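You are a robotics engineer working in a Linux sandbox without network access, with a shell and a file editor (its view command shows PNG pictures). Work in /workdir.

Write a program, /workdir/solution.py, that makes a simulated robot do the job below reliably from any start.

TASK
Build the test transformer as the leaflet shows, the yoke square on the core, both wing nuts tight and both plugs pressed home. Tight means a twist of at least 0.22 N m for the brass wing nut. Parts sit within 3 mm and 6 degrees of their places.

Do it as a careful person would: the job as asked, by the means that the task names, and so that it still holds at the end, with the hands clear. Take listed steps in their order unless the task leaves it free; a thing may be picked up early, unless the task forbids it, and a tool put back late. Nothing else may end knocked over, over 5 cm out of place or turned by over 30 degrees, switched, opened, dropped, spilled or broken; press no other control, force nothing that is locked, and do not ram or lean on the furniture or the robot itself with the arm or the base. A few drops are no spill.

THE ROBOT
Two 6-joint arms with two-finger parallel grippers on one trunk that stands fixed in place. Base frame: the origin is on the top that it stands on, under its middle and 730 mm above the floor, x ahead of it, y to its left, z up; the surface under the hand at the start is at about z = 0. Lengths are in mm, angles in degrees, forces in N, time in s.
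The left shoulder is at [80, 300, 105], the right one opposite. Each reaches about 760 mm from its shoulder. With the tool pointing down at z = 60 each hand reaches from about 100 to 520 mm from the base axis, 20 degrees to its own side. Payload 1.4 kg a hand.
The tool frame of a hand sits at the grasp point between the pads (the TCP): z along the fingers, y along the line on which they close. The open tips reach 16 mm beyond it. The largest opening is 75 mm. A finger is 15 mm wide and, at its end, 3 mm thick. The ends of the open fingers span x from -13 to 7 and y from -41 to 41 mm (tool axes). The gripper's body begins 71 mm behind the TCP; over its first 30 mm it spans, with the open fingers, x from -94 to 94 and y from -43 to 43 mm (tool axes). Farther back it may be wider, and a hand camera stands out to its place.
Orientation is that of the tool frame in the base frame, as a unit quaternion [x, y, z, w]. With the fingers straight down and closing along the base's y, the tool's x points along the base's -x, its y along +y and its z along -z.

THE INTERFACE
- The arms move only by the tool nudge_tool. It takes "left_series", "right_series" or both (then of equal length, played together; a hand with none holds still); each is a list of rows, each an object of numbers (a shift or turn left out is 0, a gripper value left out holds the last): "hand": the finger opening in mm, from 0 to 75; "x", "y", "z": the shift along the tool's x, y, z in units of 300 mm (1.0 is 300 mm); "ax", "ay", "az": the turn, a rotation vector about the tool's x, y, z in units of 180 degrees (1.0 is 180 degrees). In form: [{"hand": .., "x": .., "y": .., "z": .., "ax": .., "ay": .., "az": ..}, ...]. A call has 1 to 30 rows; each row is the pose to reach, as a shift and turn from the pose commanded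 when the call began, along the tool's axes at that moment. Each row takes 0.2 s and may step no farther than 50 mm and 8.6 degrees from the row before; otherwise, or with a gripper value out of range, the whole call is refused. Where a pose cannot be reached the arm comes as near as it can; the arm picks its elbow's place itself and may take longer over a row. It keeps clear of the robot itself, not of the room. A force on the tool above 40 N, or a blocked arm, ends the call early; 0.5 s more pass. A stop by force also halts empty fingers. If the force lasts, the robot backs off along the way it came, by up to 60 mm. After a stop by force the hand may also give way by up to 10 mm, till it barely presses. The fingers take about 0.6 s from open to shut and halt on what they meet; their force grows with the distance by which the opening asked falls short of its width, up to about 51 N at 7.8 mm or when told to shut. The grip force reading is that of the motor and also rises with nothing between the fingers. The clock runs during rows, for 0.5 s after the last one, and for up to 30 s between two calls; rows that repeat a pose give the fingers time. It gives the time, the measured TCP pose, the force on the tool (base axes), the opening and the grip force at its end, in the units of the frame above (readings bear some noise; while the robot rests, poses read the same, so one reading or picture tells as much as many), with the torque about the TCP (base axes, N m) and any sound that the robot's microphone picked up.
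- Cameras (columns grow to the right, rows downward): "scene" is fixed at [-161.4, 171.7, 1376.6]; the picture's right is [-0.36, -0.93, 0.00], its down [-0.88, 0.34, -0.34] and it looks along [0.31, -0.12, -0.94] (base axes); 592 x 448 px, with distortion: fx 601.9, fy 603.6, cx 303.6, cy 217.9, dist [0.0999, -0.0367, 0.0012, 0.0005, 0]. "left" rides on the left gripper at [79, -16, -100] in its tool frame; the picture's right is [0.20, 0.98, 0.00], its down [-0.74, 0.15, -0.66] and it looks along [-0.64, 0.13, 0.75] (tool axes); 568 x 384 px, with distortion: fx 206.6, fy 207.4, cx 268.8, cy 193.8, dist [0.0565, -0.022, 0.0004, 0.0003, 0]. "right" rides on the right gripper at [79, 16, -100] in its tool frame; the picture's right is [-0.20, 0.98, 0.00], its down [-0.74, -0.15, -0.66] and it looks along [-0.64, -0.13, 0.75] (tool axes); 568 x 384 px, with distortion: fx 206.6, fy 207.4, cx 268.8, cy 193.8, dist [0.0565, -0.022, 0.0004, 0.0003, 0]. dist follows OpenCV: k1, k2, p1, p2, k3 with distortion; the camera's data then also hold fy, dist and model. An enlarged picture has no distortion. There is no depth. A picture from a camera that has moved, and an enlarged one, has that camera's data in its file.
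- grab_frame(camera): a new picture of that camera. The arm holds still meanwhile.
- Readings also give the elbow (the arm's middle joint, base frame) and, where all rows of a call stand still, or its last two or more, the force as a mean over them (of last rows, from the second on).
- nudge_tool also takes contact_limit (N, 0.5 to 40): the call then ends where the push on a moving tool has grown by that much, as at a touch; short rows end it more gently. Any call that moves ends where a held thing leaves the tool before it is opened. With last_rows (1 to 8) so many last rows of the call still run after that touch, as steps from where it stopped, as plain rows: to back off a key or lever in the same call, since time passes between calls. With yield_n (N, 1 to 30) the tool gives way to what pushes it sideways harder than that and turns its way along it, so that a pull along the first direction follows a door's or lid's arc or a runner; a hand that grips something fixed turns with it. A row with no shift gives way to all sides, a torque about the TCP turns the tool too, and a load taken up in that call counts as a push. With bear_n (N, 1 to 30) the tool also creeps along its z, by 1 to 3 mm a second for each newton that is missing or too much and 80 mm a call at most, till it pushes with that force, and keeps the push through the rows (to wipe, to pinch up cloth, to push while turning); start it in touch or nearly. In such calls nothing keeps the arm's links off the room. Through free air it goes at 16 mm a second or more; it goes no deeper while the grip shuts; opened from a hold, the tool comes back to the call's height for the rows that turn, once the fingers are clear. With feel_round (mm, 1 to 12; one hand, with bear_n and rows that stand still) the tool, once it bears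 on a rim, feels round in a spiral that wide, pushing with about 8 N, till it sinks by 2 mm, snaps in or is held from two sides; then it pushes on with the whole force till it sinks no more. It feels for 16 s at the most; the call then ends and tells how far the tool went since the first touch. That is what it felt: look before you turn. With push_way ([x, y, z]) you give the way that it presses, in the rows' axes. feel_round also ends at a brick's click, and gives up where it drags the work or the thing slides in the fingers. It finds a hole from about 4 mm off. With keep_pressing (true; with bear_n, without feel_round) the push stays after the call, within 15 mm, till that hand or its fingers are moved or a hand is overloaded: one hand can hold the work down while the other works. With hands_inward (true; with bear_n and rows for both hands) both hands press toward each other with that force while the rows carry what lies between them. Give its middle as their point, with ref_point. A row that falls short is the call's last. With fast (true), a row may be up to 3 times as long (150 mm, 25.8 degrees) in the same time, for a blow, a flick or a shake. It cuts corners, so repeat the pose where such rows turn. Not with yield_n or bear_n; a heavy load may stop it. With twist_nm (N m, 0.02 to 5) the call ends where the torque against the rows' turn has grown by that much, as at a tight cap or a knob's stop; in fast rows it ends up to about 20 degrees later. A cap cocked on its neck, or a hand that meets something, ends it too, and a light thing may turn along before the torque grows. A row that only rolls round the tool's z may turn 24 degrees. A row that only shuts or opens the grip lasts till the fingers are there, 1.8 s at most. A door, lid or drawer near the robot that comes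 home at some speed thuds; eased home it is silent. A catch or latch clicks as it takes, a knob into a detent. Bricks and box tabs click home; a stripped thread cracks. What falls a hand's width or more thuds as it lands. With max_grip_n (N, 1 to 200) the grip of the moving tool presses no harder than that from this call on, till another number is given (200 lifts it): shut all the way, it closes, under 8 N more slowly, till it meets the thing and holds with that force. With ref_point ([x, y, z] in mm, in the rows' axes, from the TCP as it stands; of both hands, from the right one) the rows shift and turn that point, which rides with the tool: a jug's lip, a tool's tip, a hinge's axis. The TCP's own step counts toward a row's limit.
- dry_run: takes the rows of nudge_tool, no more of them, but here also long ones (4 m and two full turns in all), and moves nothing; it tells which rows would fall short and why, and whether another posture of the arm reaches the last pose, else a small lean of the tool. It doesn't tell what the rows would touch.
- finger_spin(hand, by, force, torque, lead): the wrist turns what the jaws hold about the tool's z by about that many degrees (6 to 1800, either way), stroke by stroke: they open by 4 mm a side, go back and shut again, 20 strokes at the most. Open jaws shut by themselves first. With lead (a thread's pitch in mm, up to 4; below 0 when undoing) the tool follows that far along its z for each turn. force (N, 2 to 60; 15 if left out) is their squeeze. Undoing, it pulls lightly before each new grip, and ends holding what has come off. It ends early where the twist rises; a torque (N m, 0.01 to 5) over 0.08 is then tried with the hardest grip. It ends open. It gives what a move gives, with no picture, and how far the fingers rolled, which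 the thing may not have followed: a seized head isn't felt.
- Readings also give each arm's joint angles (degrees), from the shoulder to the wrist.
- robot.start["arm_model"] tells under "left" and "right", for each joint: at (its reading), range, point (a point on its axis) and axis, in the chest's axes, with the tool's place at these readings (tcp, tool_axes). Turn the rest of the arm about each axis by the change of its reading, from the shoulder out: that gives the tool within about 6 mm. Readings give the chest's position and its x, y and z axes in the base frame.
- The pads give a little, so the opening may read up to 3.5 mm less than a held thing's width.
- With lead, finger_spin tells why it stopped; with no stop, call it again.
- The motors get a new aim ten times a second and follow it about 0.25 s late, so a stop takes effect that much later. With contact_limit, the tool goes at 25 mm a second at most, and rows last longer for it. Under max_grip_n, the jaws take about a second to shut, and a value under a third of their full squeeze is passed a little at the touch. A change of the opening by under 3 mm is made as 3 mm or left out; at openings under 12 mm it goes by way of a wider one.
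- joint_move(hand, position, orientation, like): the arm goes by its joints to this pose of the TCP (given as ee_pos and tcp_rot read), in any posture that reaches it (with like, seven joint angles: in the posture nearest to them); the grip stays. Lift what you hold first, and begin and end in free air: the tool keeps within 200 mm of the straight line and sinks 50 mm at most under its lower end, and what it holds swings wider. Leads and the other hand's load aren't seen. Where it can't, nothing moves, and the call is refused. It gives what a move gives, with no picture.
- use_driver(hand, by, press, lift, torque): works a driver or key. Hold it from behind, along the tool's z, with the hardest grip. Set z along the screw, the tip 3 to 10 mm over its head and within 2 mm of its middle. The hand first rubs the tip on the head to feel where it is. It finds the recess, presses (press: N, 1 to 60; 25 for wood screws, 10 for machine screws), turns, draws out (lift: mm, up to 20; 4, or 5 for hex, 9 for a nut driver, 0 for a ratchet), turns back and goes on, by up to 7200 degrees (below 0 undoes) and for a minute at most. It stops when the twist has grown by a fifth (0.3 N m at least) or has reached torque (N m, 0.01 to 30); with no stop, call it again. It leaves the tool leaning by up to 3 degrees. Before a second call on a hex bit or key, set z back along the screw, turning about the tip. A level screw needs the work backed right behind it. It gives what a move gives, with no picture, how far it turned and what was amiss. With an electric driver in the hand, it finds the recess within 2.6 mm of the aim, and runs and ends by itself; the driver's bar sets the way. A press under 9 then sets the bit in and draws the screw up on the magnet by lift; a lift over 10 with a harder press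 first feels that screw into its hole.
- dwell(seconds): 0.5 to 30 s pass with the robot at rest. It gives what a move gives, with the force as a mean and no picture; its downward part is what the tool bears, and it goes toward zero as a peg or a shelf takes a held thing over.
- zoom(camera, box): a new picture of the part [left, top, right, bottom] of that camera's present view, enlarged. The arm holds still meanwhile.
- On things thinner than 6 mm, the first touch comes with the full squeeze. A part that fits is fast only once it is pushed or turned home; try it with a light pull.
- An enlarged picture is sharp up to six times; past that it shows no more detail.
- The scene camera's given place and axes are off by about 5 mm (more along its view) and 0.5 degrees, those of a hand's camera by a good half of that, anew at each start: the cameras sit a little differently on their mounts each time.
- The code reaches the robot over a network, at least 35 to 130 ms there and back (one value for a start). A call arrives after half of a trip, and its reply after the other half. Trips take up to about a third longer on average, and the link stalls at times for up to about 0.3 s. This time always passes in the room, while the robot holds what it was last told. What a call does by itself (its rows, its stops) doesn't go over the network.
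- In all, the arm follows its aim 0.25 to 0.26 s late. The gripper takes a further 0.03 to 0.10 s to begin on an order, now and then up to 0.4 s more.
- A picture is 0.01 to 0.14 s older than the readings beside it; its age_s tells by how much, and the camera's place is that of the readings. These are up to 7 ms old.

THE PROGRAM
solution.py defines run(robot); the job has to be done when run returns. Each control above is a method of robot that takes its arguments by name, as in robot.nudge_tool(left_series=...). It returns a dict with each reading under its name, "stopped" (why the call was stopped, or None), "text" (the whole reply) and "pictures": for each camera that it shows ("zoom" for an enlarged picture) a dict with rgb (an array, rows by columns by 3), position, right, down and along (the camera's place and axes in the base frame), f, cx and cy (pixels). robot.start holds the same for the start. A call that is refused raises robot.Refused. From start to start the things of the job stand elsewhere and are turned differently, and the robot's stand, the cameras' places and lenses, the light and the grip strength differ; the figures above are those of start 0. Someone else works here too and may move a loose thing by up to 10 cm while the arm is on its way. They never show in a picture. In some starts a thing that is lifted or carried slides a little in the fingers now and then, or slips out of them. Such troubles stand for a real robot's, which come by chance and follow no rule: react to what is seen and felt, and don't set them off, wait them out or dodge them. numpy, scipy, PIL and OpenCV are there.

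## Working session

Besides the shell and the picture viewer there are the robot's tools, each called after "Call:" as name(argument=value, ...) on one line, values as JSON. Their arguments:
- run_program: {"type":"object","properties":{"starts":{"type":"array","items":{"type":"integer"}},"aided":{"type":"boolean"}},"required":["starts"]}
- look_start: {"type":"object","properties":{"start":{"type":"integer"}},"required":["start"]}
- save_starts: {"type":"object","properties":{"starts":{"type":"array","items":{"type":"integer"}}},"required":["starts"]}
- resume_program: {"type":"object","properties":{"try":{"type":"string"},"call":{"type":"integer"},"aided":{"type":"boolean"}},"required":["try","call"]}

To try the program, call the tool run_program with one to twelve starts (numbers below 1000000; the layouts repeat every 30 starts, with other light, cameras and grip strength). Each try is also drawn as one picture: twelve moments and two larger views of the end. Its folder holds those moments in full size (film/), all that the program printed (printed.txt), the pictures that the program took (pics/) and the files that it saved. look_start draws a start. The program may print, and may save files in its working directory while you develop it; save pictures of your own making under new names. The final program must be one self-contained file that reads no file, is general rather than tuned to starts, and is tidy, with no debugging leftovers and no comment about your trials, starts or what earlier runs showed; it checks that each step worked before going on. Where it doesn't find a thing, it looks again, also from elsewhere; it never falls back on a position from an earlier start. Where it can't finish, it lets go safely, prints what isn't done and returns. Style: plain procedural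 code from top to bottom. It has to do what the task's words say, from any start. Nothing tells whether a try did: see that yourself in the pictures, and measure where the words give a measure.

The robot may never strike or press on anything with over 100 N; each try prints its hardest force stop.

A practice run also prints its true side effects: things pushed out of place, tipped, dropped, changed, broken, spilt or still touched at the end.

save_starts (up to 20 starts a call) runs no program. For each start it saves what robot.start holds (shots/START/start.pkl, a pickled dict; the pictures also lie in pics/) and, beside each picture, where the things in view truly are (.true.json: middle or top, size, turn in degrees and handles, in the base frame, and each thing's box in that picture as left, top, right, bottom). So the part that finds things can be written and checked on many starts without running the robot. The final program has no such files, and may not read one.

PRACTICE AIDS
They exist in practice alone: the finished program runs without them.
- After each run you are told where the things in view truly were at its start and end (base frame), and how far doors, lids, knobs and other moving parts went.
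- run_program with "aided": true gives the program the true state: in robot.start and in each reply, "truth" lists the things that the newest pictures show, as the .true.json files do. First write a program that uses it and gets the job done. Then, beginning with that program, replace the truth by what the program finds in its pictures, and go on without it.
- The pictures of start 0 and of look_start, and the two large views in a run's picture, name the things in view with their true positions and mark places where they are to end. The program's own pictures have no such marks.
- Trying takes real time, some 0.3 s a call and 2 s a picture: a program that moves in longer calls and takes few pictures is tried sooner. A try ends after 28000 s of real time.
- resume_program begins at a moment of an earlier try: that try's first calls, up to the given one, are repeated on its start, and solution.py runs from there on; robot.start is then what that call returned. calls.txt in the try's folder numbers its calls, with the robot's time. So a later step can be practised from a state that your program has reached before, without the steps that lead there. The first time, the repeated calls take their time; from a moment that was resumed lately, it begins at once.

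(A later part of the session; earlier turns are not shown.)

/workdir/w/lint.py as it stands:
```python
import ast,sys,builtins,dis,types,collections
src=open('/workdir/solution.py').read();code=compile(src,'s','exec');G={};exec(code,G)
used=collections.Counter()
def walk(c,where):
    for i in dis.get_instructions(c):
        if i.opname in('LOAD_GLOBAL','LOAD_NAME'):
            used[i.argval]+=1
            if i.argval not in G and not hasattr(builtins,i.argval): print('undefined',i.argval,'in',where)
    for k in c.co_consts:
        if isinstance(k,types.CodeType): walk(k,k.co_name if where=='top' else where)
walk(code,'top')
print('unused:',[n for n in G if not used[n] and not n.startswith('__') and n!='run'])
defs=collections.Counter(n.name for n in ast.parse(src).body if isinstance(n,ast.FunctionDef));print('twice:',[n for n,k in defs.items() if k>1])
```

```bash
cd /workdir; cat src/80_nuts.py src/90_build.py src/15_parts.py
```

```text
# ---------------------------------------------------------------- the wing nuts

NUT_CLEAR, NUT_GRIP = 52, 30.5  # the openings for passing round the wings and for a light grip on them
TIGHT, FIRM = 0.36, 0.43  # the readings of the twist that count and that are aimed at; they hold up to 0.1 N m of friction


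def see_nut(side, name, near, unsure=4.0):
    """Looks for a nut on the stud near this pose. Notes its height and how its wings stand, and gives its pose."""
    part, (_, y, z) = S["parts"][name], apply(inv(stand_pose()), near[:3, 3])
    shape, y = part["shape"], 90 * np.sign(y)
    picture = enlarge(side, around(apply(inv(camera_at(side)) @ stand_pose(), (0, y, z)), 38))
    back, screens = inv(camera_of(picture)), screens_for(picture, [name])
    depths, grid = depth_map(picture, screens), np.mgrid[-1:2, -1:2, -3:4].reshape(3, -1).T * (1.5, 1.5, unsure / 2)
    found = []
    for angle in HALF:
        poses = back @ scatter(stand_pose() @ shift(0, y, z) @ turn("z", angle), np.c_[grid, 0 * grid])
        like = likeness(shape, poses, picture, depths)[0]
        found.append((like.max(), poses[like.argmax()]))
    found.sort(key=lambda guess: -guess[0])
    fit = max((match(shape, pose, picture, screens, spread(1, 1, 1.5, 2, 2, 7), 0.75, depths) for _, pose in found[:3]),
              key=lambda fit: fit["worth"])
    note("nut on stud", fit)
    seen = inv(back @ stand_pose()) @ fit["pose"]
    print("   nut at", seen[:3, 3], "axis", seen[:3, 2], "yaw %.0f" % bearing(seen[:2, 0]))
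    part["pose"] = stand_pose() @ shift(0, y, seen[2, 3]) @ turn("z", bearing(seen[:2, 0])) if fit["worth"] > 0.5 else None
    return None if part["pose"] is None else stand_pose() @ seen


def wing_grip(side, nut, roll, spare=1.5):
    """The most upright tool pose at this roll that has the wings' tips of a nut between the pads."""
    outward = bearing(nut[:3, 3] - SHOULDER[side][:3, 3])
    tilts = np.array([turn("z", outward) @ turn("y", -tilt) @ turn("z", roll) @ DOWN for tilt in range(41)])
    tools = shift(*nut[:3, 3] + (0, 0, 13.5)) @ tilts @ shift(1, 0, -10)
    return tools[np.argmax(joints_for(side, shift(0, 0, 4) @ tools)[:, 3] < limits(side)[1][3] - spare)]


def wing_roll(side, nut, low):
    """The roll, from low to half a turn above it, at which the fingers close along the wings."""
    return low + (bearing(nut[:2, 0]) - bearing(nut[:3, 3] - SHOULDER[side][:3, 3]) - low) % 180


def roll_of(side, nut):
    """The roll at which the hand now is round a nut."""
    return wrap(bearing(-tool_at(side)[:2, 0]) - bearing(nut[:3, 3] - SHOULDER[side][:3, 3]))


def rolling(side, nut, first, last):
    """Joint angles that roll the hand round a nut."""
    rolls = np.linspace(first, last, int(abs(last - first) / 20) + 2)
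    return [joints_for(side, wing_grip(side, nut, roll)) for roll in rolls]


def stroke(side, nut, roll):
    """Turns a nut by up to half a turn in a light grip, which slips once it bears, and rolls back.

    Gives the roll at which its wings should then stand, or None if the grip is known to have slipped.
    """
    last = max(roll - 184, -94)
    turning, back = rolling(side, nut, roll, last), rolling(side, nut, last, last + 184)
    path = [turning[0]] * 3 + turning + [turning[-1]] * 2 + back + [back[-1]]
    gripping = len(turning) + 3
    openings = [NUT_CLEAR] + [NUT_GRIP] * gripping + [NUT_CLEAR] * (len(path) - gripping - 1)
    loads = [np.array([0, 0, -1.0, 0, 0, -0.05]) * (3 <= k < gripping) for k in range(len(path))]
    if play(side, path, openings, loads, fast=True):
        open_to(side, NUT_CLEAR)
        return None
    return last + 180


def tighten(side, nut, roll):
    """Twists a nut on by up to 50 degrees in the hardest grip. Gives the twist that it withstood, in N m."""
    arm = S[side]
    play(side, [joints_for(side, wing_grip(side, nut, roll, 5.0))] * 6, [NUT_CLEAR] * 3 + [0] * 3)
    first, force, angle, twists, most = tool_at(side), arm["force"], 0.0, [0.0], 0.0
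    axis = shift(*apply(first, (-1, 0, 10)))
    while angle < 50 and most < FIRM and twists[-1] > most - 0.15:
        angle += 8 if twists[-1] < 0.22 else 3.5
        if not 30 < arm["width"] < 38 or play(side, [joints_for(side, axis @ turn("z", -angle) @ inv(axis) @ first)] * 3):
            break
        if norm((arm["force"] - force)[:2]) > 12:  # the hand shoves the stand
            note("SHOVES", arm["force"], force)
            break
        twists.append(arm["twist"])
        most = max(most, np.mean(twists[-2:]))
        note("twist", angle, "turned %.2f" % miss_of(tool_at(side), first)[5], arm["twist"], arm["width"], arm["force"], "leeway %.1f" % leeway(side, arm["joints"]))
    play(side, [arm["joints"]] * 3, [arm["opening"], NUT_CLEAR, NUT_CLEAR])
    return most


def screw_down(name):
    """Runs a nut down its stud and tightens it. Tells whether it is tight."""
    part = S["parts"][name]
    side, nut, due, twist, bears = near_side(part["pose"]), part["pose"], None, 0.0, False
    park(other_side(side))
    if not travel(side, joints_for(side, wing_grip(side, shift(0, 0, 26) @ nut, wing_roll(side, nut, -70))), NUT_CLEAR):
        return False
    for count in range(32):
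        before, nut = nut, see_nut(side, name, nut)
        if nut is None:
            rise(side, 20)
            nut = see_nut(side, name, before, 8.0)
        if nut is None:
            break
        roll, here = wing_roll(side, nut, -70), roll_of(side, nut)
        if tips_height(tool_at(side)) > nut[2, 3] + 16:
            play(side, rolling(side, shift(0, 0, 24) @ nut, here, roll), NUT_CLEAR, fast=True)
            glide(side, wing_grip(side, nut, roll))
        elif abs(here - roll) > 12:
            play(side, rolling(side, nut, here, roll), NUT_CLEAR, fast=True)
        overdue = count % 8 == 7 and nut[2, 3] < 154.5
        if bears or overdue or (due is not None and abs(wrap(roll - due, 180)) > 25):
            snap("tighten " + name)
            twist, due = tighten(side, nut, roll), None
            bears = twist > 0.16
            if twist > TIGHT:
                break
        else:
            due = stroke(side, nut, roll)
            bears = due is None
    rise(side, 30)
    nut = None if nut is None else see_nut(side, name, nut)
    return nut is not None and nut[2, 3] < 156.5 and twist > TIGHT


# ---------------------------------------------------------------- the plugs

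HOME = shift(-36.1, 0, 50)  # a plug that is pressed home, in its coil's frame
SHOULDERS = {"bridging plug": 26, "lamp plug": 18}  # the heights at which the fingertips press
STRADDLE = 17  # the opening that has a fingertip on each side of the lamp


def push_in(side, eye, base, seat, place):
    """Pushes the held plug into its sockets far enough to stand there. Tells whether it does."""
    arm, before, height = S[side], 2.0, np.inf
    tool, point = place @ inv(arm["grip"]), arm["grip"][:3, 3]
    for force in (4, 8, 12, 17, 22):
        stopped, before = lean_on(side, tool, point, before, force), force
        place = None if stopped else compare(side, eye, base, seat)
        if place is None:
            break
        height = (held_pose(side) - place)[2, 3]
        print("   pushed in", force, miss_of(held_pose(side), place), arm["force"], "read", (tool_at(side) - tool)[2, 3].round(1))
        if height < (0 if force < 12 else 2):
            break
    if not stopped:
        lean_on(side, tool, point, before, 0)
    return height < 4


def pressing_tool(side, name):
    """The pose at which both fingertips rest on top of a plug, with the hand as clear of the rest as may be."""
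    plug = S["parts"][name]["pose"]
    top = apply(plug, (0, 0, SHOULDERS[name]))
    heading = wrap(bearing(plug[:2, 0]), 180)
    tools = np.array([shift(*top) @ pointing(heading, tilt) @ shift(-5, 0, -15) for tilt in range(6, 46, 3)])
    things = things_around(name)
    costs = strain(side, tools, (-8, 25)) + np.arange(len(tools)) * 0.3
    costs += 8 - np.min([gaps(hand_balls(side, STRADDLE), shift(0, 0, rise) @ tools, things, 8) for rise in (-6, 0, 15)], axis=0)
    return tools[costs.argmin()]


def started(pose, end):
    """Whether a nut or a plug at this pose is on the stud or in the sockets where it is to end."""
    x, y, z = (pose - end)[:3, 3]
    return np.hypot(x, y) < 4.5 and pose[2, 2] > 0.9 and z < (12.5 if pose[2, 2] > 0.99 else 7)


def press_home(eye, name, coil):
    """Presses a plug with the fingertips, harder each time, till it is heard and seen to be home. Tells whether it is."""
    part = S["parts"][name]
    side = near_side(S["parts"][coil]["pose"])
    seen, before = inspect(eye, name, coil, HOME), np.inf
    for force in (24, 33, 42, 55):
        if seen is None or not started(seen, HOME):
            return False
        print("   plug stands", miss_of(nearest_alike(name, seen, HOME), HOME))
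        park(other_side(side))
        if not travel(side, joints_for(side, shift(0, 0, 22) @ pressing_tool(side, name)), STRADDLE):
            return False
        see_part(side, name, 2.0)
        home, middle = S["parts"][coil]["pose"] @ HOME, (0, 0, SHOULDERS[name] / 2)
        part["pose"] = shift(*apply(part["pose"], middle) - apply(home, middle)) @ home  # the sockets hold it upright
        snap("press " + name)
        tool, last, snaps = pressing_tool(side, name), 0.0, S["snaps"]
        glide(side, tool, 8)
        for step in np.linspace(0, force, int(force / 6) + 2)[1:]:
            stopped, last = lean_on(side, tool, (5, 0, 15), last, step), step
            print("   press %.0f" % step, miss_of(tool_at(side), tool), S[side]["force"])
            if stopped or S["snaps"] > snaps:
                break
        if not (stopped or lean_on(side, tool, (5, 0, 15), last, last + 3)):  # it may snap just short of home
            lean_on(side, tool, (5, 0, 15), last, 0)
        rise(side, 24)
        seen = inspect(side, name, coil, HOME)
        if seen is not None:
            proud = (seen - HOME)[2, 3]
            print("   proud", proud)
            if (proud < 2.0 if S["snaps"] else proud < 0.8 and before - proud < 0.4):
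                return True
            before = proud
    return seen is not None and before < (3.0 if S["snaps"] else 1.5)


# ---------------------------------------------------------------- the job

# The leaflet's steps: the part, its base, where the hand leaves it there, and the height above that at which it enters.
STEPS = [("left spacer", "stand", shift(0, 42, 54), 66), ("right spacer", "stand", shift(0, -42, 54), 66),
         ("red coil", "stand", shift(0, 42, 62), 58), ("blue coil", "stand", shift(0, -42, 62), 58),
         ("plate", "stand", shift(0, 0, 112), 8), ("yoke", "stand", shift(0, 0, 120), 0), ("bar", "stand", shift(0, 0, 146), 22),
         ("left nut", "stand", shift(0, 90, 160.5), 7.5), ("right nut", "stand", shift(0, -90, 160.5), 7.5),
         ("bridging plug", "red coil", shift(0, 0, 7) @ HOME, 8), ("lamp plug", "blue coil", shift(0, 0, 7) @ HOME, 8)]


def swap_twins(name, only_if_nearer):
    """Lets the left and the right one of a pair of loose parts change names. Tells whether they did."""
    if not name.startswith("left"):
        return False
    one, other = S["parts"][name], S["parts"][name.replace("left", "right")]
    if other["pose"] is None or (only_if_nearer and one["pose"] is not None and one["pose"][1, 3] > other["pose"][1, 3]):
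        return False
    S["parts"][name], S["parts"][name.replace("left", "right")] = other, one
    return True


def secure(eye, name, base, seat):
    """Finishes a part that was left on its seat and checks it. Tells whether it is as the leaflet wants it."""
    part = S["parts"][name]
    if part["kind"] == "nut":
        done = screw_down(name)
        seat = inv(stand_pose()) @ part["pose"] if done else None
    elif "plug" in name:
        done, seat = press_home(eye, name, base), HOME
    else:
        seen = inspect(eye, name, base, seat)
        done = seen is not None and sits(name, seen, seat)
    part["seat"] = S["parts"][base]["seat"] @ seat if done else None
    if done:
        part["pose"] = stand_pose() @ part["seat"]
    return done


def fit_part(name, base, seat, entry):
    """Does one step of the leaflet, and makes up for what goes wrong in it. Tells whether it is done."""
    swap_twins(name, True)
    side, swapped, misses, doubts = "right", False, 0, 0
    for _ in range(24):
        part = S["parts"][name]
        if any(S[each]["holds"] for each in SIDES) or (part["pose"] is None and not find(name)):
            return False
        snap("plan " + name)
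        step = 30 if part["kind"] == "nut" else PERIODS.get(part["kind"], 180)
        goals = np.array([S["parts"][base]["pose"] @ seat @ turn("z", angle) for angle in range(0, 360, step)])
        small, end = part["kind"] in SMALL, shift(0, 0, -7) @ goals[0]
        if started(part["pose"], end) if small else sits(name, part["pose"], goals[0]):
            if secure(side, name, base, seat):
                return True
            if part["pose"] is None or small and started(part["pose"], end):
                continue
        if small and misses > 3 and push(name):
            misses = 0
            continue
        move, final = plan(name, goals, entry)
        if move is None:
            if not swapped and swap_twins(name, False):
                swapped = True
            elif not make_room(name):
                if doubts == 2:
                    return False
                doubts += 1
                part = S["parts"][name]
                part.update(pose=None, last=part["pose"])
            continue
        side, grip, width, goal = move
        note("PLAN " + name, side, final, "tilt %.0f > %.0f" % (np.degrees(np.arccos(-(part["pose"] @ grip)[2, 2])), np.degrees(np.arccos(-(goal @ grip)[2, 2]))), "width", width, "to", goal[:3, 3])
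        turned_seat = inv(S["parts"][base]["pose"]) @ goal
        misses = 0 if pick(side, name, grip, width) else misses + 1
        if misses:
            note("WENT WRONG pick " + name)
            print(f"The {name} has to be taken anew.")
            free_hand(side)
        elif not (set_on(side, base, turned_seat, entry) if final else put_down(side, goal)):
            note("WENT WRONG place " + name)
            print(f"The {name} has to be placed anew.")
            blame(side, name, grip, 20 if holding(side) else 5)
            free_hand(side)
            if final:
                follow_stand(side)
        elif final and secure(other_side(side) if name in LONG else side, name, base, seat):
            return True
    return False


def build():
    """Builds the transformer step by step, as far as that works."""
    if not find_stand():
        return
    S["headroom"] = 95
    look_round()
    for name, *place in STEPS:
        if not fit_part(name, *place):
            return
        note("DONE " + name)
        S["done"].append(name)
        if name == "bar":
            del S["parts"]["bar"]
            S["parts"]["stand"].update(kind="stand with bar", shape=SHAPES["stand with bar"])


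def run(robot):
    """Builds the transformer, empties and parks both hands, and tells what is left undone."""
    begin(robot)
    try:
        build()
    except robot.Refused as refusal:
        print("The robot refused a call:", refusal)
    for side in SIDES:
        with suppress(robot.Refused):
            free_hand(side)
            park(side)
    undone = [name for name, *_ in STEPS if name not in S["done"]]
    print("Not done: " + ", ".join(undone) if undone else "The transformer is built.")
# ---------------------------------------------------------------- the parts and how they may lie

MAT, FOOT = 10.0, 28.4  # the heights of the board's mat and of the stand's foot
ROUND, HALF, QUARTER = range(0, 360, 15), range(0, 180, 12), range(0, 90, 15)
ON_SIDE = [turn("y", 90), turn("x", 90), turn("x", -90), turn("x", 180)]


def resting(shape, attitude=EYE, raised=0.0):
    """The pose in which a model lies on the mat in this attitude."""
    return shift(0, 0, MAT + raised - apply(attitude, shape["edges"][:, :3])[:, 2].min()) @ attitude


def rests(kind):
    """How a part may lie, the usual ways first: (pose, the turns about the vertical that differ)."""
    shape = SHAPES[kind]
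    if kind in ("plate", "bar"):
        return [(resting(shape, raised=12), HALF), (resting(shape), HALF)]
    if kind.endswith("coil"):
        return [(resting(shape, attitude), ROUND) for attitude in (EYE, *ON_SIDE)]
    if kind.endswith("plug"):
        odd = [(resting(shape, turn("x", 90)), ROUND)] + [(resting(shape, turn("x", 180)), HALF)] * (kind == "bridging plug")
        return [(resting(shape, turn("y", 90)), ROUND), (resting(shape, raised=1), HALF), *odd]
    if kind == "nut":  # upright, on the hub and one wing, or on the hub's rim and both wings
        lying = [turn("y", 90) @ turn("z", 19.5), turn("y", 90) @ turn("z", -19.5), turn("y", 124)]
        return [(resting(shape), HALF)] + [(resting(shape, attitude), ROUND) for attitude in lying]
    return [(resting(shape), QUARTER if kind == "spacer" else HALF)]
```

```bash
cd /workdir; cat mk.sh; cat w/full.py; cat w/logger.py; cat w/pfit.py; cat w/probe.py; cat w/final.py; ls runs | tail -5; ls runs/$(ls runs | tail -1) | head
```

```text
#!/bin/bash
# mk.sh [experiment.py]: builds solution.py
cd /workdir
if [ -n "$1" ]; then cat src/*.py w/logger.py "$@" > solution.py; else cat src/*.py > solution.py; fi
python3 w/lint.py; wc -l solution.py
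class Cap(Exception): pass
_logged=logged
def logged(robot):
    out=_logged(robot)
    def guard(f):
        def g(**k):
            if S.get('time',0)>CAP_T or len(LOG)>CAP_N: raise Cap()
            return f(**k)
        return g
    out.nudge_tool=guard(out.nudge_tool);return out
CAP_T,CAP_N=1700,950
_fit_part=fit_part
FAILED=[]
def fit_part(name,*place):
    ok=_fit_part(name,*place)
    if not ok and KINDS[name] in SMALL:
        print('GAVE UP',name);FAILED.append(name)
        for side in SIDES: free_hand(side)
        return True
    return ok
_run=run
def run(robot):
    try: _run(logged(robot))
    except Cap: print('CAPPED')
    except Exception: print(traceback.format_exc())
    finally:
        snap('end');save_log()
        builtins.print('\n'.join([l[:70] for l in NOTES if any(k in l for k in('WRONG','FELL','PUSH','thud','crack','Traceback','Not done','is built','SNAP end','GAVE','CAPPED','WEDGED','SHOVES','ASTRAY','FOLLOW'))][-10:]))


# ---- development logging
import pickle, time, types, traceback, builtins, io
LOG = []
NOTES = []
def print(*a, **k):
    f = io.StringIO(); builtins.print(*a, file=f, end=''); NOTES.append('%4d ' % len(LOG) + f.getvalue())
def logged(robot):
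    out = types.SimpleNamespace(start=robot.start, Refused=robot.Refused)
    def wrap_(name):
        def f(**k):
            t = time.time(); c = time.process_time()
            r = getattr(robot, name)(**k)
            LOG.append(dict(name=name, args=k, reply={a: b for a, b in r.items() if a != 'pictures'},
                            pics={c: {a: b for a, b in p.items() if a != 'rgb'} for c, p in r.get('pictures', {}).items()},
                            real=time.time() - t, cpu=c, aim={s: S[s].get('aim') for s in SIDES if s in S}))
            if 'heard' in r.get('text', ''): print('HEARD', r['text'][r['text'].index('heard'):][:40].split('\n')[0])
            return r
        return f
    for n in ('nudge_tool', 'zoom', 'grab_frame', 'dwell', 'joint_move', 'dry_run', 'finger_spin'):
        setattr(out, n, wrap_(n))
    return out
def snap(tag):
    st = {k: v for k, v in S.items() if k != 'robot'}
    st['parts'] = {n: {k: v for k, v in p.items() if k != 'shape'} for n, p in S['parts'].items()}
    pickle.dump(st, open('state_%d.pkl' % len(LOG), 'wb')); print('SNAP', tag, 't', S['time'])
def save_log():
    pickle.dump(LOG, open('log.pkl', 'wb')); open('notes.txt', 'w').write('\n'.join(NOTES) + '\n')
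np.set_printoptions(precision=2, suppress=True, linewidth=170)
import pickle,re,collections,numpy as np
exec(open('/workdir/final_025.py').read())
np.set_printoptions(precision=0,suppress=True,linewidth=170)
out=pickle.load(open('runs/026_start228/probe.pkl','rb'))
print(collections.Counter(re.sub(r'[-\d.,\[\]]+','',t)[:110].replace('  ',' ').replace('  ',' ').replace('  ',' ') .split('(row')[-1][:50] for _,t in out).most_common(6))
bad=[];good=[]
for qs,t in out:
    m=re.search(r'\(row (\d+): ([^;]*); short by ([\d.]+)',t)
    k=int(m[1])-1 if m else len(qs)
    good+=qs[:k]
    if m: bad.append((qs[k-1],qs[k],m[2],float(m[3])))
good=np.array(good);print(len(good),len(bad))
pickle.dump((good,bad),open('w/probe2.pkl','wb'))
for a,b,why,d in sorted(bad,key=lambda r:-camera_gaps('right',r[1][None])[0])[:40]:
    T=chain(SHOULDER['right'],b)[6];c=apply(T,(86,18,-107))-SHOULDER['right'][:3,3]*(1,1,0)
    print('gap %3.0f>%3.0f'%(camera_gaps('right',a[None])[0],camera_gaps('right',b[None])[0]),why[-12:],d,'cam',c,'r %.0f'%norm(c[:2]),'tcp',T[:3,3],'q',b)
g=camera_gaps('right',good);print(np.sort(g)[:20])
import pickle
def run(robot):
    begin(robot); side='right'
    play(side, rows_along([S[side]["joints"], np.r_[S[side]["joints"][0], PARKED[side][1:]], PARKED[side]]))
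    hover=np.array([58.9,6.5,38.1,78.9,-55.2,46.5])
    def dry(qs):
        back=inv(chain(EYE,S[side]["aim"])[6])
        rows=[dict(zip(("x","y","z","ax","ay","az"),(to_six(back@chain(EYE,q)[6])/(300,300,300,180,180,180)).tolist())) for q in qs]
        return robot.dry_run(right_series=rows)["text"]
    T=chain(SHOULDER[side],hover)[6]
    down=[solve(SHOULDER[side],shift(0,0,-d)@T) for d in range(4,64,4)]
    qs=list(np.linspace(S[side]["aim"],hover,15)[1:])+down
    print(np.round(camera_gaps(side,np.array(qs)),0)); print(np.round(down[-1],1))
    print(dry(qs)[-1500:])
    rng=np.random.default_rng(0); out=[]
    while len(out)<260:
        q=rng.uniform(LOWEST+4,HIGHEST-4); q[0]=rng.uniform(-80,80); T=chain(SHOULDER[side],q)[6]
        if not(15<T[2,3]<200 and T[2,2]<-.15 and T[0,3]>140 and T[1,3]<-60 and -12<camera_gaps(side,q[None])[0]<45): continue
        qs=list(np.linspace(S[side]["aim"],q,25)[1:])
        try: out.append((qs,dry(qs)))
        except robot.Refused as e: out.append((qs,'REFUSED '+str(e)))
    pickle.dump(out,open('probe.pkl','wb'))
"""Builds the final solution.py from src/: without the development notes."""
import ast, glob, re
src = ''.join(open(f).read() for f in sorted(glob.glob('/workdir/src/*.py')))
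lines, drop = src.split('\n'), set()
for top in ast.parse(src).body:
    if isinstance(top, ast.FunctionDef) and top.name == 'note':
        drop |= set(range(top.lineno - 1, top.end_lineno))
    elif isinstance(top, ast.FunctionDef) and top.name != 'run':
        for n in ast.walk(top):
            if isinstance(n, ast.Expr) and isinstance(n.value, ast.Call) and getattr(n.value.func, 'id', '') in ('note', 'snap', 'print') and not ast.unparse(n).startswith("print(f'The "):
                drop |= set(range(n.lineno - 1, n.end_lineno))
out = '\n'.join(l for k, l in enumerate(lines) if k not in drop)
out = re.sub(r'\n{4,}', '\n\n\n', out)
open('/workdir/solution.py', 'w').write(out)
# locals that are set and never read
for f in ast.walk(ast.parse(out)):
    if isinstance(f, ast.FunctionDef):
        names = [n for n in ast.walk(f) if isinstance(n, ast.Name)]
        unread = ({n.id for n in names if isinstance(n.ctx, ast.Store)} | {a.arg for a in f.args.args}) - {n.id for n in names if isinstance(n.ctx, ast.Load)} - {'_'}
        if unread: print('unread in', f.name, unread)
025_start229
025_start242
025_start245
025_start250
026_start228
calls.txt
film
film.png
pics
printed.txt
probe.pkl
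solution.py
```

```bash
cd /workdir; cat src/20_fit.py; cat src/10_shapes.py
```

```text
# ---------------------------------------------------------------- fitting models to pictures

def to_pixels(picture, points):
    """Where points of the camera's frame show in an enlarged picture."""
    return points[..., :2] / np.maximum(points[..., 2:], 1.0) * picture["f"] + picture["middle"]


def in_picture(picture, pixels, rim=3):
    height, width = picture["image"].shape[:2]
    return (pixels > rim).all(-1) & (pixels < (width - 1 - rim, height - 1 - rim)).all(-1)


def sample(image, pixels):
    flat = pixels.reshape(len(pixels), -1, 2).astype(np.float32)
    values = cv2.remap(image, flat, None, cv2.INTER_LINEAR, borderMode=cv2.BORDER_REPLICATE)
    return values.reshape(pixels.shape[:-1] + image.shape[2:])


def cast(points, shape, pose, growth=0.0):
    """Follows the rays to points of the camera's frame: the share of the way to the first solid, and which."""
    shares, hits = np.full(len(points), np.inf), np.full(len(points), -1)
    rays, eye = unit(points), inv(pose)[:3, 3]
    for k, (centre, radius) in enumerate(zip(apply(pose, shape["middles"]), norm(shape["halves"] + growth))):
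        near = np.flatnonzero(centre @ centre - (rays @ centre) ** 2 < radius ** 2)
        if len(near):
            faces = shape["faces"][k]
            slope = points[near] @ (pose[:3, :3] @ faces[:, :3].T)
            cross = (growth - faces[:, :3] @ eye - faces[:, 3]) / np.where(np.abs(slope) < 1e-9, 1e-9, slope)
            enter = np.where(slope < 0, cross, 0).max(1)
            first = enter < np.minimum(np.where(slope >= 0, cross, np.inf).min(1), shares[near])
            shares[near[first]], hits[near[first]] = enter[first], k
    return shares, hits


def hidden(points, screens):
    """Which points of the camera's frame lie behind one of the screens: (model, pose, growth)."""
    behind = np.zeros(len(points), bool)
    for shape, pose, growth in screens:
        behind |= cast(points, shape, pose, growth)[0] < 1
    return behind


def seen_edges(shape, pose, picture, screens, gap=5.0, most=500):
    """The samples of a model's edges that show in the picture, about gap pixels apart."""
    edges = shape["edges"]
    sight = inv(pose)[:3, 3] - edges[:, :3]
    front1, front2 = (sight * edges[:, 6:9]).sum(1) >= 0, (sight * edges[:, 9:12]).sum(1) >= 0
    edges = edges[np.where(edges[:, 13] > 0, front1 | front2, front1 != front2)]
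    points = apply(pose, edges[:, :3])
    pixels = to_pixels(picture, points)
    length = norm(to_pixels(picture, points + edges[:, 3:6] @ pose[:3, :3].T) - pixels) * edges[:, 12]
    length *= in_picture(picture, pixels) & (points[:, 2] > 10)
    steps = np.floor(np.cumsum(length) / max(gap, length.sum() / (1.5 * most)))
    keep = np.flatnonzero(np.diff(steps, prepend=0) > 0)
    return edges[keep[~hidden(points[keep], [(shape, pose, -0.12), *screens])]]


def project_edges(edges, pose, picture):
    """The samples' pixels and the normals of the edges there."""
    points = apply(pose, edges[:, :3])
    pixels = to_pixels(picture, points)
    way = unit(to_pixels(picture, points + 0.1 * edges[:, 3:6] @ pose[:3, :3].T) - pixels)
    return pixels, way[:, ::-1] * (-1, 1)


def find_steps(picture, pixels, normals, reach):
    """The three clearest steps in colour across each sample: their offsets and their weights."""
    offsets = np.arange(-reach - 2, reach + 3, dtype=float)
    line = pixels[:, None] + offsets[:, None] * normals[:, None]
    sideways = normals[:, None, ::-1] * (-1.5, 1.5)
    profile = sum(sample(picture["image"], line + k * sideways) for k in (-1, 0, 1)) / 3
    step = norm(profile[:, 2:] - profile[:, :-2]) / 2
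    a, b, c = step[:, :-2], step[:, 1:-1], step[:, 2:]
    peak = np.where((b >= a) & (b > c) & (b > picture["grain"]), b, 0)
    place = offsets[2:-2] + 0.5 * (a - c) / np.minimum(a - 2 * b + c, -1e-6)
    best = np.argsort(-peak, axis=1)[:, :3]
    peak, place = np.take_along_axis(peak, best, 1), np.take_along_axis(place, best, 1)
    return np.where(peak > 0, place, 1e3), peak / (peak + 3 * picture["grain"]) * np.sqrt(peak / (peak[:, :1] + 1e-6))


def edge_jacobian(edges, pose, picture, normals):
    """How the samples move across their edges as the model shifts and turns in its own frame."""
    points = apply(pose, edges[:, :3])
    slope = np.c_[normals, -(normals * points[:, :2]).sum(1) / points[:, 2]] * (picture["f"] / points[:, 2:])
    slope = slope @ pose[:3, :3]
    return np.c_[slope, np.radians(np.cross(edges[:, :3], slope))]


def refine(shape, pose, pictures, screens, doubt, reaches=(8, 5, 3, 2), prior=None):
    """Fits the pose of a model in the camera's frame; doubt is the covariance of the prior pose.

    Gives the pose, the share of the visible edges that were met, their number, and what the
    pictures tell about the pose as an information matrix. It also gives the model's axis across which
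    the fewest edges were met, as a slide of one pixel, and the share of those that were.
    """
    prior, stiffness = pose if prior is None else prior, np.linalg.inv(doubt)
    fit = {"pose": pose, "met": 0.0, "count": 0, "information": np.zeros((6, 6)), "support": 0.0, "slide": np.zeros(3)}
    for reach in reaches:
        views = []
        for picture in pictures:
            edges = seen_edges(shape, pose, picture, screens)
            if len(edges) > 5:
                pixels, normals = project_edges(edges, pose, picture)
                views.append((picture, edges, pixels, normals, *find_steps(picture, pixels, normals, reach)))
        if not views:
            break
        for width in (0.6 * reach, 0.45 * reach, 0.35 * reach, 0.3 * reach):
            rows, misses, weights = [], [], []
            for picture, edges, pixels, normals, place, clear in views:
                miss = place - ((to_pixels(picture, apply(pose, edges[:, :3])) - pixels) * normals).sum(1)[:, None]
                weight = clear / (1 + (miss / width) ** 2) ** 2
                best = np.arange(len(edges)), weight.argmax(1)
                rows.append(edge_jacobian(edges, pose, picture, normals))
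                misses.append(miss[best])
                weights.append(weight[best])
            rows, misses, weights = np.vstack(rows), np.concatenate(misses), np.concatenate(weights)
            information = rows.T @ (rows * weights[:, None]) / max(width, 1.0) ** 2 / 2
            pull = rows.T @ (weights * misses) / max(width, 1.0) ** 2 / 2 + stiffness @ to_six(inv(pose) @ prior)
            pose = pose @ from_six(np.linalg.solve(information + stiffness, pull))
        telling = rows[:, :3] ** 2
        shares = (telling[np.abs(misses) < 1.5].sum(0) + telling.max()) / (telling.sum(0) + telling.max())
        fit = {"pose": pose, "met": np.mean(np.abs(misses) < 1.0), "count": len(misses), "information": information,
               "support": shares.min(), "slide": np.eye(3)[shares.argmin()] / np.sqrt(telling[:, shares.argmin()].max() + 1e-6)}
    return fit


def prepare(shot, mat):
    """An enlarged picture, made ready for fitting."""
    image = cv2.GaussianBlur(shot["rgb"].astype(np.float32), (0, 0), 0.8)
    grain = np.median(norm(image[::4, 2::4] - image[::4, :-2:4][:, :image[:, 2::4].shape[1]])) / 2
    return {"image": image, "f": shot["f"], "middle": np.array([shot["cx"], shot["cy"]]), "grain": 1.2 + 1.5 * grain,
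            "mat": mat}


# ---------------------------------------------------------------- solid models

def block(x, y, z, rounded=0.0):
    """The corner points of a box with these ranges."""
    corners = np.array([(a, b, c) for a in x for b in y for c in z], float)
    if not rounded:
        return corners
    out = np.sign(corners - corners.mean(0))
    ways = unit(np.array([(a, b, 3 - a - b) for a in range(4) for b in range(4 - a)], float))
    return (corners[:, None] + rounded * out[:, None] * (ways - 1)).reshape(-1, 3)


def rod(x, y, rings, facets=16):
    """The points of an upright round body with rings of (radius, z)."""
    a = np.arange(facets) * 2 * np.pi / facets
    return np.vstack([np.c_[x + r * np.cos(a), y + r * np.sin(a), np.full(facets, z)] for r, z in rings])


def faces_of(points):
    planes = ConvexHull(points).equations
    return planes[np.unique(planes.round(4), axis=0, return_index=True)[1]]


def edges_of(points, spacing):
    """Samples of a convex body's edges: point, direction, both faces' normals, length, sharpness."""
    hull, rows = ConvexHull(points), []
    for i, corners in enumerate(hull.simplices):
        for k, j in enumerate(hull.neighbors[i]):
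            n1, n2 = hull.equations[i, :3], hull.equations[j, :3]
            if j > i and n1 @ n2 < 0.9999:
                a, b = points[corners[k - 1]], points[corners[k - 2]]
                count = int(np.ceil(norm(b - a) / spacing))
                along = a + (b - a) * ((np.arange(count) + 0.5) / count)[:, None]
                rest = np.r_[unit(b - a), n1, n2, norm(b - a) / count, n1 @ n2 < 0.6]
                rows.append(np.c_[along, np.tile(rest, (count, 1))])
    return np.vstack(rows)


def model(bodies=(), fill=(), outlines=(), hollows=(), spacing=1.0):
    """Bodies and fill are (paint, points) and hide things; bodies, outlines and hollows have edges."""
    edges = [edges_of(p, spacing) for p in (*[p for _, p in bodies], *outlines)]
    for points in hollows:
        rim = edges_of(points, spacing)
        rim[:, 6:12] = 0
        edges.append(rim[rim[:, 13] > 0])
    paints, solids = zip(*bodies, *fill)
    low, high = np.array([p.min(0) for p in solids]), np.array([p.max(0) for p in solids])
    return {"edges": np.vstack([np.zeros((0, 14)), *edges]), "paints": paints,
            "faces": [faces_of(p) for p in solids], "middles": (low + high) / 2, "halves": (high - low) / 2,
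            "corners": block(*zip(low.min(0), high.max(0)))}


def pierced(paint, x, y, z, at=(0.0,)):
    """A slab with square holes for the core's legs, as the arguments of model()."""
    h = 13.6
    cuts = [-y] + [c + s for c in at for s in (-h, h)] + [y]
    fill = [block((-x, -h), (-y, y), z), block((h, x), (-y, y), z)]
    fill += [block((-x, x), cuts[i:i + 2], z) for i in range(0, len(cuts), 2)]
    return {"fill": [(paint, p) for p in fill], "outlines": [block((-x, x), (-y, y), z)],
            "hollows": [block((-h, h), (c - h, c + h), z) for c in at]}


def stand_model(*more):
    bodies = [("slate", block((-60, 60), (-105, 105), (14, 28.4), 3.6)), ("dark", block((-13, 13), (-29, 29), (28, 54))), *more]
    for s, paint in ((1, "red"), (-1, "blue")):
        bodies += [("dark", block((-13, 13), (s * 29, s * 55), (28, 120))),
                   ("any", rod(0, s * 90, [(6, 28), (6, 145.7)], 6)),
                   ("any", rod(0, s * 90, [(3, 145.7), (3, 167.2), (2.2, 168)])),
                   (paint, block((-54, -42), (s * 27, s * 57), (27, 28.5)))]
        bodies += [("dark", block((t * 13.3, t * 23.8), (s * 18.2, s * 65.7), (28.3, 53.8))) for t in (1, -1)]
    return model(bodies, spacing=1.5)


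def coil_model(paint):
    top, bottom = pierced(paint, 28, 28, (47.5, 50)), pierced(paint, 28, 28, (0, 2.5))
    winding = [("copper", block((-25, 25), (-25, 25), (2.5, 44), 3))]
    sockets = [rod(-36.1, y, [(r, 49), (r, 50)], 24) for y in (-9.5, 9.5) for r in (2.3, 3.6)]
    return model([(paint, block((-44, -25), (-18.8, 18.8), (31, 50)))], top["fill"] + bottom["fill"] + winding,
                 top["outlines"] + bottom["outlines"], top["hollows"] + sockets)


def nut_model():
    wing = [(6.5, 1.25), (16.5, 7.9), (17, 9.3), (17, 17.6), (16.3, 19.2), (15.2, 19.9), (10.9, 19.9), (9.9, 19.3), (6.5, 12.1)]
    wings = [np.array([(x, s * y, z) for x in (-1.5, 1.5) for y, z in wing]) for s in (1, -1)]
    return model([("brass", p) for p in (rod(0, 0, [(7.5, 0), (7.5, 11)], 32), *wings)],
                 hollows=[rod(0, 0, [(3.36, 0), (3.36, 11)], 24)], spacing=0.7)


def plug_model(paint, height, extras=()):
    pins = [("brass", rod(0, y, [(1.88, 0), (1.88, -14), (1.1, -15)])) for y in (-9.5, 9.5)]
    return model([(paint, block((-6.5, 6.5), (-16, 16), (0, height), 2)), *pins, *extras], spacing=0.8)


BULB = rod(0, 0, [(5.9 * np.cos(a), 28.45 + 5.9 * np.sin(a)) for a in np.radians(range(-50, 76, 25))])
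SHAPES = {
    "stand": stand_model(),
    "stand with bar": stand_model(("steel", block((-11, 11), (-102, 102), (146, 154)))),
    "spacer": model(**pierced("tan", 24, 24, (0, 8))),
    "red coil": coil_model("red"),
    "blue coil": coil_model("blue"),
    "plate": model(**pierced("brown", 24, 68, (0, 6), (-42, 42))),
    "yoke": model([("dark", block((-13, 13), (-55, 55), (0, 26)))]),
    "bar": model([("steel", block((-11, 11), (-102, 102), (0, 8)))],
                 hollows=[rod(0, y, [(3.7, 7), (3.7, 8)], 24) for y in (-90, 90)]),
    "nut": nut_model(),
    "bridging plug": plug_model("dark", 26),
    "lamp plug": plug_model("yellow", 18, [("any", rod(0, 0, [(5, 18), (5, 22.45)])), ("any", BULB)]),
    "holder": model([("tan", block((-15, 15), (-65, 65), (0, 16)))],
                    hollows=[rod(0, y, [(2.7, 15), (2.7, 16)]) for y in (-49.5, -30.5, 30.5, 49.5)]),
    "plate rack": model([("tan", block((-30, 30), (s * 59.4, s * 67), (0, 11.8))) for s in (1, -1)]),
    "bar rack": model([("tan", block((-24.6, 24.6), (s * 56.2, s * 63.6), (0, 11.8))) for s in (1, -1)]),
}


def tips_model(opening):
    """The outlines of the fingertips."""
    points = np.array([(5.1, 0, 14.8), (6.2, 0, 13.7), (-5.4, 0, 14.8), (5.1, 1.5, 14.8), (6.2, 2.55, 13.7), (-5.4, 1.5, 14.8),
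                       (6.05, -0.1, -6), (-23.1, -0.1, -6), (6.05, 6.2, -6), (-23.1, 3, -6)])
    tips = model([("dark", (points + (0, opening / 2, 0)) * (1, s, 1)) for s in (1, -1)], spacing=0.4)
    tips["edges"] = tips["edges"][tips["edges"][:, 2] > -5.5]
    tips["edges"][:, 13] = 0
    return tips
```

```bash
cd /workdir; cat > w/tobar.py <<'EOF'
_steps=STEPS
STEPS=_steps[:7]
EOF
cat w/full.py w/tobar.py > w/full_bar.py; ./mk.sh w/full_bar.py
```

```text
unused: []
twice: ['fit_part', 'run', 'logged']
2457 solution.py
```

Call:
run_program(starts=[222], aided=true)

```text
start 222: the program ran to its end; ended at 373 s after 205 calls; force stops 0; side effects: none; picture: runs/027_start222/film.png
truly, at the start (base frame, mm): fibre spacer middle [258.0, 99.0, 14.0], turned -169.0 degrees; red coil middle [380.0, 124.0, 35.0], turned -65.0 degrees; fibre spacer middle [277.0, -313.0, 14.0], turned -113.0 degrees; blue coil middle [391.0, -323.0, 35.0], turned -92.0 degrees; insulating plate middle [280.0, 235.0, 25.0], turned -90.0 degrees; iron yoke middle [380.0, 235.0, 23.0], turned -86.0 degrees; clamp bar middle [455.0, 170.0, 26.0], turned -90.0 degrees; brass wing nut middle [429.0, -437.0, 18.0], turned -47.0 degrees; brass wing nut middle [270.0, -440.0, 20.0], turned -60.0 degrees; bridging plug middle [323.0, -380.0, 17.0], turned -66.0 degrees; lamp plug middle [423.0, -556.0, 12.0], turned -41.0 degrees; black measuring lead middle [461.0, 372.0, 2.0]; red measuring lead middle [461.0, 425.0, 2.0]; transformer stand middle [345.0, -100.0, 89.0], turned -90.0 degrees; black test plug middle [592.0, 358.0, 7.0], turned -90.0 degrees; transformer kit board middle [365.0, -100.0, 13.0], turned -90.0 degrees
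truly, at the end (base frame, mm): fibre spacer middle [345.0, -58.0, 58.0], turned 90.0 degrees; red coil middle [337.0, -58.0, 87.0], turned -90.0 degrees; blue coil middle [337.0, -142.0, 87.0], turned -90.0 degrees; insulating plate middle [345.0, -100.0, 115.0], turned -90.0 degrees; iron yoke middle [345.0, -101.0, 133.0], turned -90.0 degrees; clamp bar middle [345.0, -99.0, 150.0], turned -91.0 degrees; brass wing nut middle [428.0, -435.0, 17.0], turned -47.0 degrees; brass wing nut middle [270.0, -440.0, 20.0], turned -60.0 degrees; bridging plug middle [323.0, -380.0, 17.0], turned -66.0 degrees; lamp plug middle [423.0, -556.0, 12.0], turned -41.0 degrees; red measuring lead middle [461.0, 425.0, 2.0]; black measuring lead middle [461.0, 372.0, 2.0]; yellow measuring lead middle [462.0, -572.0, 2.0]; blue measuring lead middle [461.0, -625.0, 2.0]; red test plug middle [592.0, 439.0, 7.0], turned -90.0 degrees; red test plug middle [592.0, 411.0, 7.0], turned -90.0 degrees
  74  146.8 WENT WRONG pick right spacer
 166  308.9 ASTRAY left [ 0.09  1.01 -1.98  0.92 -0.25  0.14]
 205 The transformer is built.
 205 SNAP end t 372.8
```

```bash
cd /workdir; grep -n "" runs/027_start222/notes.txt | tail -45 | cut -c1-230; echo; tail -50 runs/025_start222/calls.txt | cut -c1-150; cat runs/025_start222/printed.txt
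```

```text
165: 169    moved in hand [ 0.  -0.1 -0.   0.1 -0.   0.1]
166: 169 SNAP over yoke t 311.0
167: 171  314.8 stand met 0.82 like 0.29 seen 0.09 n 316
168: 172  314.8 pair yoke met 0.92 like 0.82 seen 0.68 n 149
169: 172  314.8 pair stand met 0.85 like 0.31 seen 0.08 n 300
170: 172    dab 0 miss [ 1.53  1.35 12.9  -0.12 -0.22  0.07] height 12.8 entry 0
171: 174  318.5 pair yoke met 0.81 like 0.72 seen 0.66 n 167
172: 174  318.5 pair stand met 0.86 like 0.16 seen 0.07 n 262
173: 174    dab 1 miss [ 1.07 -0.98  0.21 -0.23 -0.3  -0.01] height -0.0 entry 0
174: 176  321.3 pair yoke met 0.83 like 0.74 seen 0.67 n 168
175: 176  321.3 pair stand met 0.91 like 0.20 seen 0.07 n 237
176: 176    dab 2 miss [ 0.12 -0.3   0.07 -0.08  0.01  0.25] height -0.1 entry 0
177: 180  326.0 pair yoke met 0.83 like 0.78 seen 0.93 n 206
178: 180  326.0 pair stand met 0.88 like 0.19 seen 0.07 n 252
179: 180    sits? yoke [ 0.31 -0.4   0.   -0.04 -0.12  0.41]
180: 180  326.0 DONE yoke
181: 180 SNAP plan bar t 326.0
182: 180    sits? bar [ 108.09  273.99 -124.54    0.51    0.27   -0.05]
183: 180  326.0 PLAN bar left True tilt 34 > 35 width 22 to [343.22 -97.54 146.  ]
184: 183  334.7 see bar met 1.00 like 0.73 seen 0.37 n 191
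185: 185  336.6 see bar met 0.81 like 0.85 seen 0.56 n 244
186: 186    at part [-0.54 -0.18  0.01 -0.27  0.14 -0.08] 0.3
187: 187    closed bar 21.0 of 22
188: 189  341.6 held bar met 0.85 like 0.65 seen 0.72 n 207
189: 189    moved in hand [ 0.5  0.2 -0.5  0.4 -0.   0.1]
190: 191  346.1 held bar met 0.86 like 0.70 seen 0.74 n 208
191: 191    moved in hand [-0.2 -0.1  0.4 -0.6  0.1  0.3]
192: 191 SNAP over bar t 346.1
193: 193  350.1 stand met 0.88 like 0.12 seen 0.07 n 224
194: 194  350.1 pair bar met 0.80 like 0.45 seen 0.76 n 215
195: 194  350.1 pair stand met 0.90 like 0.17 seen 0.07 n 194
196: 194    dab 0 miss [-0.    0.28 34.75  0.1  -1.13  0.34] height 35.0 entry 22
197: 196  354.5 pair bar met 0.99 like 0.58 seen 0.76 n 226
198: 196  354.5 pair stand met 0.91 like 0.11 seen 0.06 n 162
199: 196    dab 1 miss [-1.06 -2.29 21.23  0.48 -1.12  0.47] height 20.3 entry 22
200: 198  357.5 pair bar met 0.98 like 0.58 seen 0.75 n 223
201: 198  357.5 pair stand met 0.93 like 0.15 seen 0.06 n 147
202: 198    dab 2 miss [ 0.34  0.34 10.11  0.4   0.79  0.27] height 7.8 entry 22
203: 199    borne 2.3 [-1.62 -0.73 -1.3  -0.18 -0.28 -0.05]
204: 203  363.5 pair bar met 0.87 like 0.63 seen 0.97 n 227
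205: 203  363.5 pair stand met 0.93 like 0.10 seen 0.04 n 113
206: 203    sits? bar [-0.28  0.81  0.   -0.13  0.33 -0.35]
207: 203  363.5 DONE bar
208: 205 The transformer is built.
209: 205 SNAP end t 372.8

167 304.1 s nudge_tool
168 304.2 s zoom
169 305.9 s nudge_tool
170 307.2 s nudge_tool
171 308.7 s nudge_tool
172 308.8 s zoom
173 314.3 s nudge_tool
174 317.6 s nudge_tool
175 317.8 s zoom
176 319.5 s nudge_tool
177 319.6 s zoom
178 321.0 s nudge_tool
179 322.6 s nudge_tool
180 324.3 s nudge_tool
181 324.4 s zoom
182 328.7 s nudge_tool
183 328.8 s zoom
184 332.2 s nudge_tool
185 332.3 s zoom
186 333.1 s zoom
187 336.6 s nudge_tool
188 336.7 s zoom
189 340.1 s nudge_tool
190 340.2 s zoom
191 342.8 s nudge_tool
192 343.6 s nudge_tool
193 344.9 s nudge_tool
194 346.3 s nudge_tool
195 346.5 s zoom
196 357.0 s nudge_tool
197 361.5 s nudge_tool
198 361.6 s zoom
199 368.2 s nudge_tool
200 368.3 s zoom
201 376.3 s nudge_tool
202 376.4 s zoom
203 387.7 s nudge_tool
204 391.0 s nudge_tool
205 391.2 s zoom
206 395.9 s nudge_tool
207 396.1 s zoom
208 405.3 s nudge_tool
209 405.5 s zoom
210 412.4 s nudge_tool
211 416.8 s nudge_tool
212 416.9 s zoom
213 427.1 s nudge_tool
214 430.5 s nudge_tool
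215 430.6 s zoom
216 438.5 s nudge_tool
Not done: bar, left nut, right nut, bridging plug, lamp plug
```

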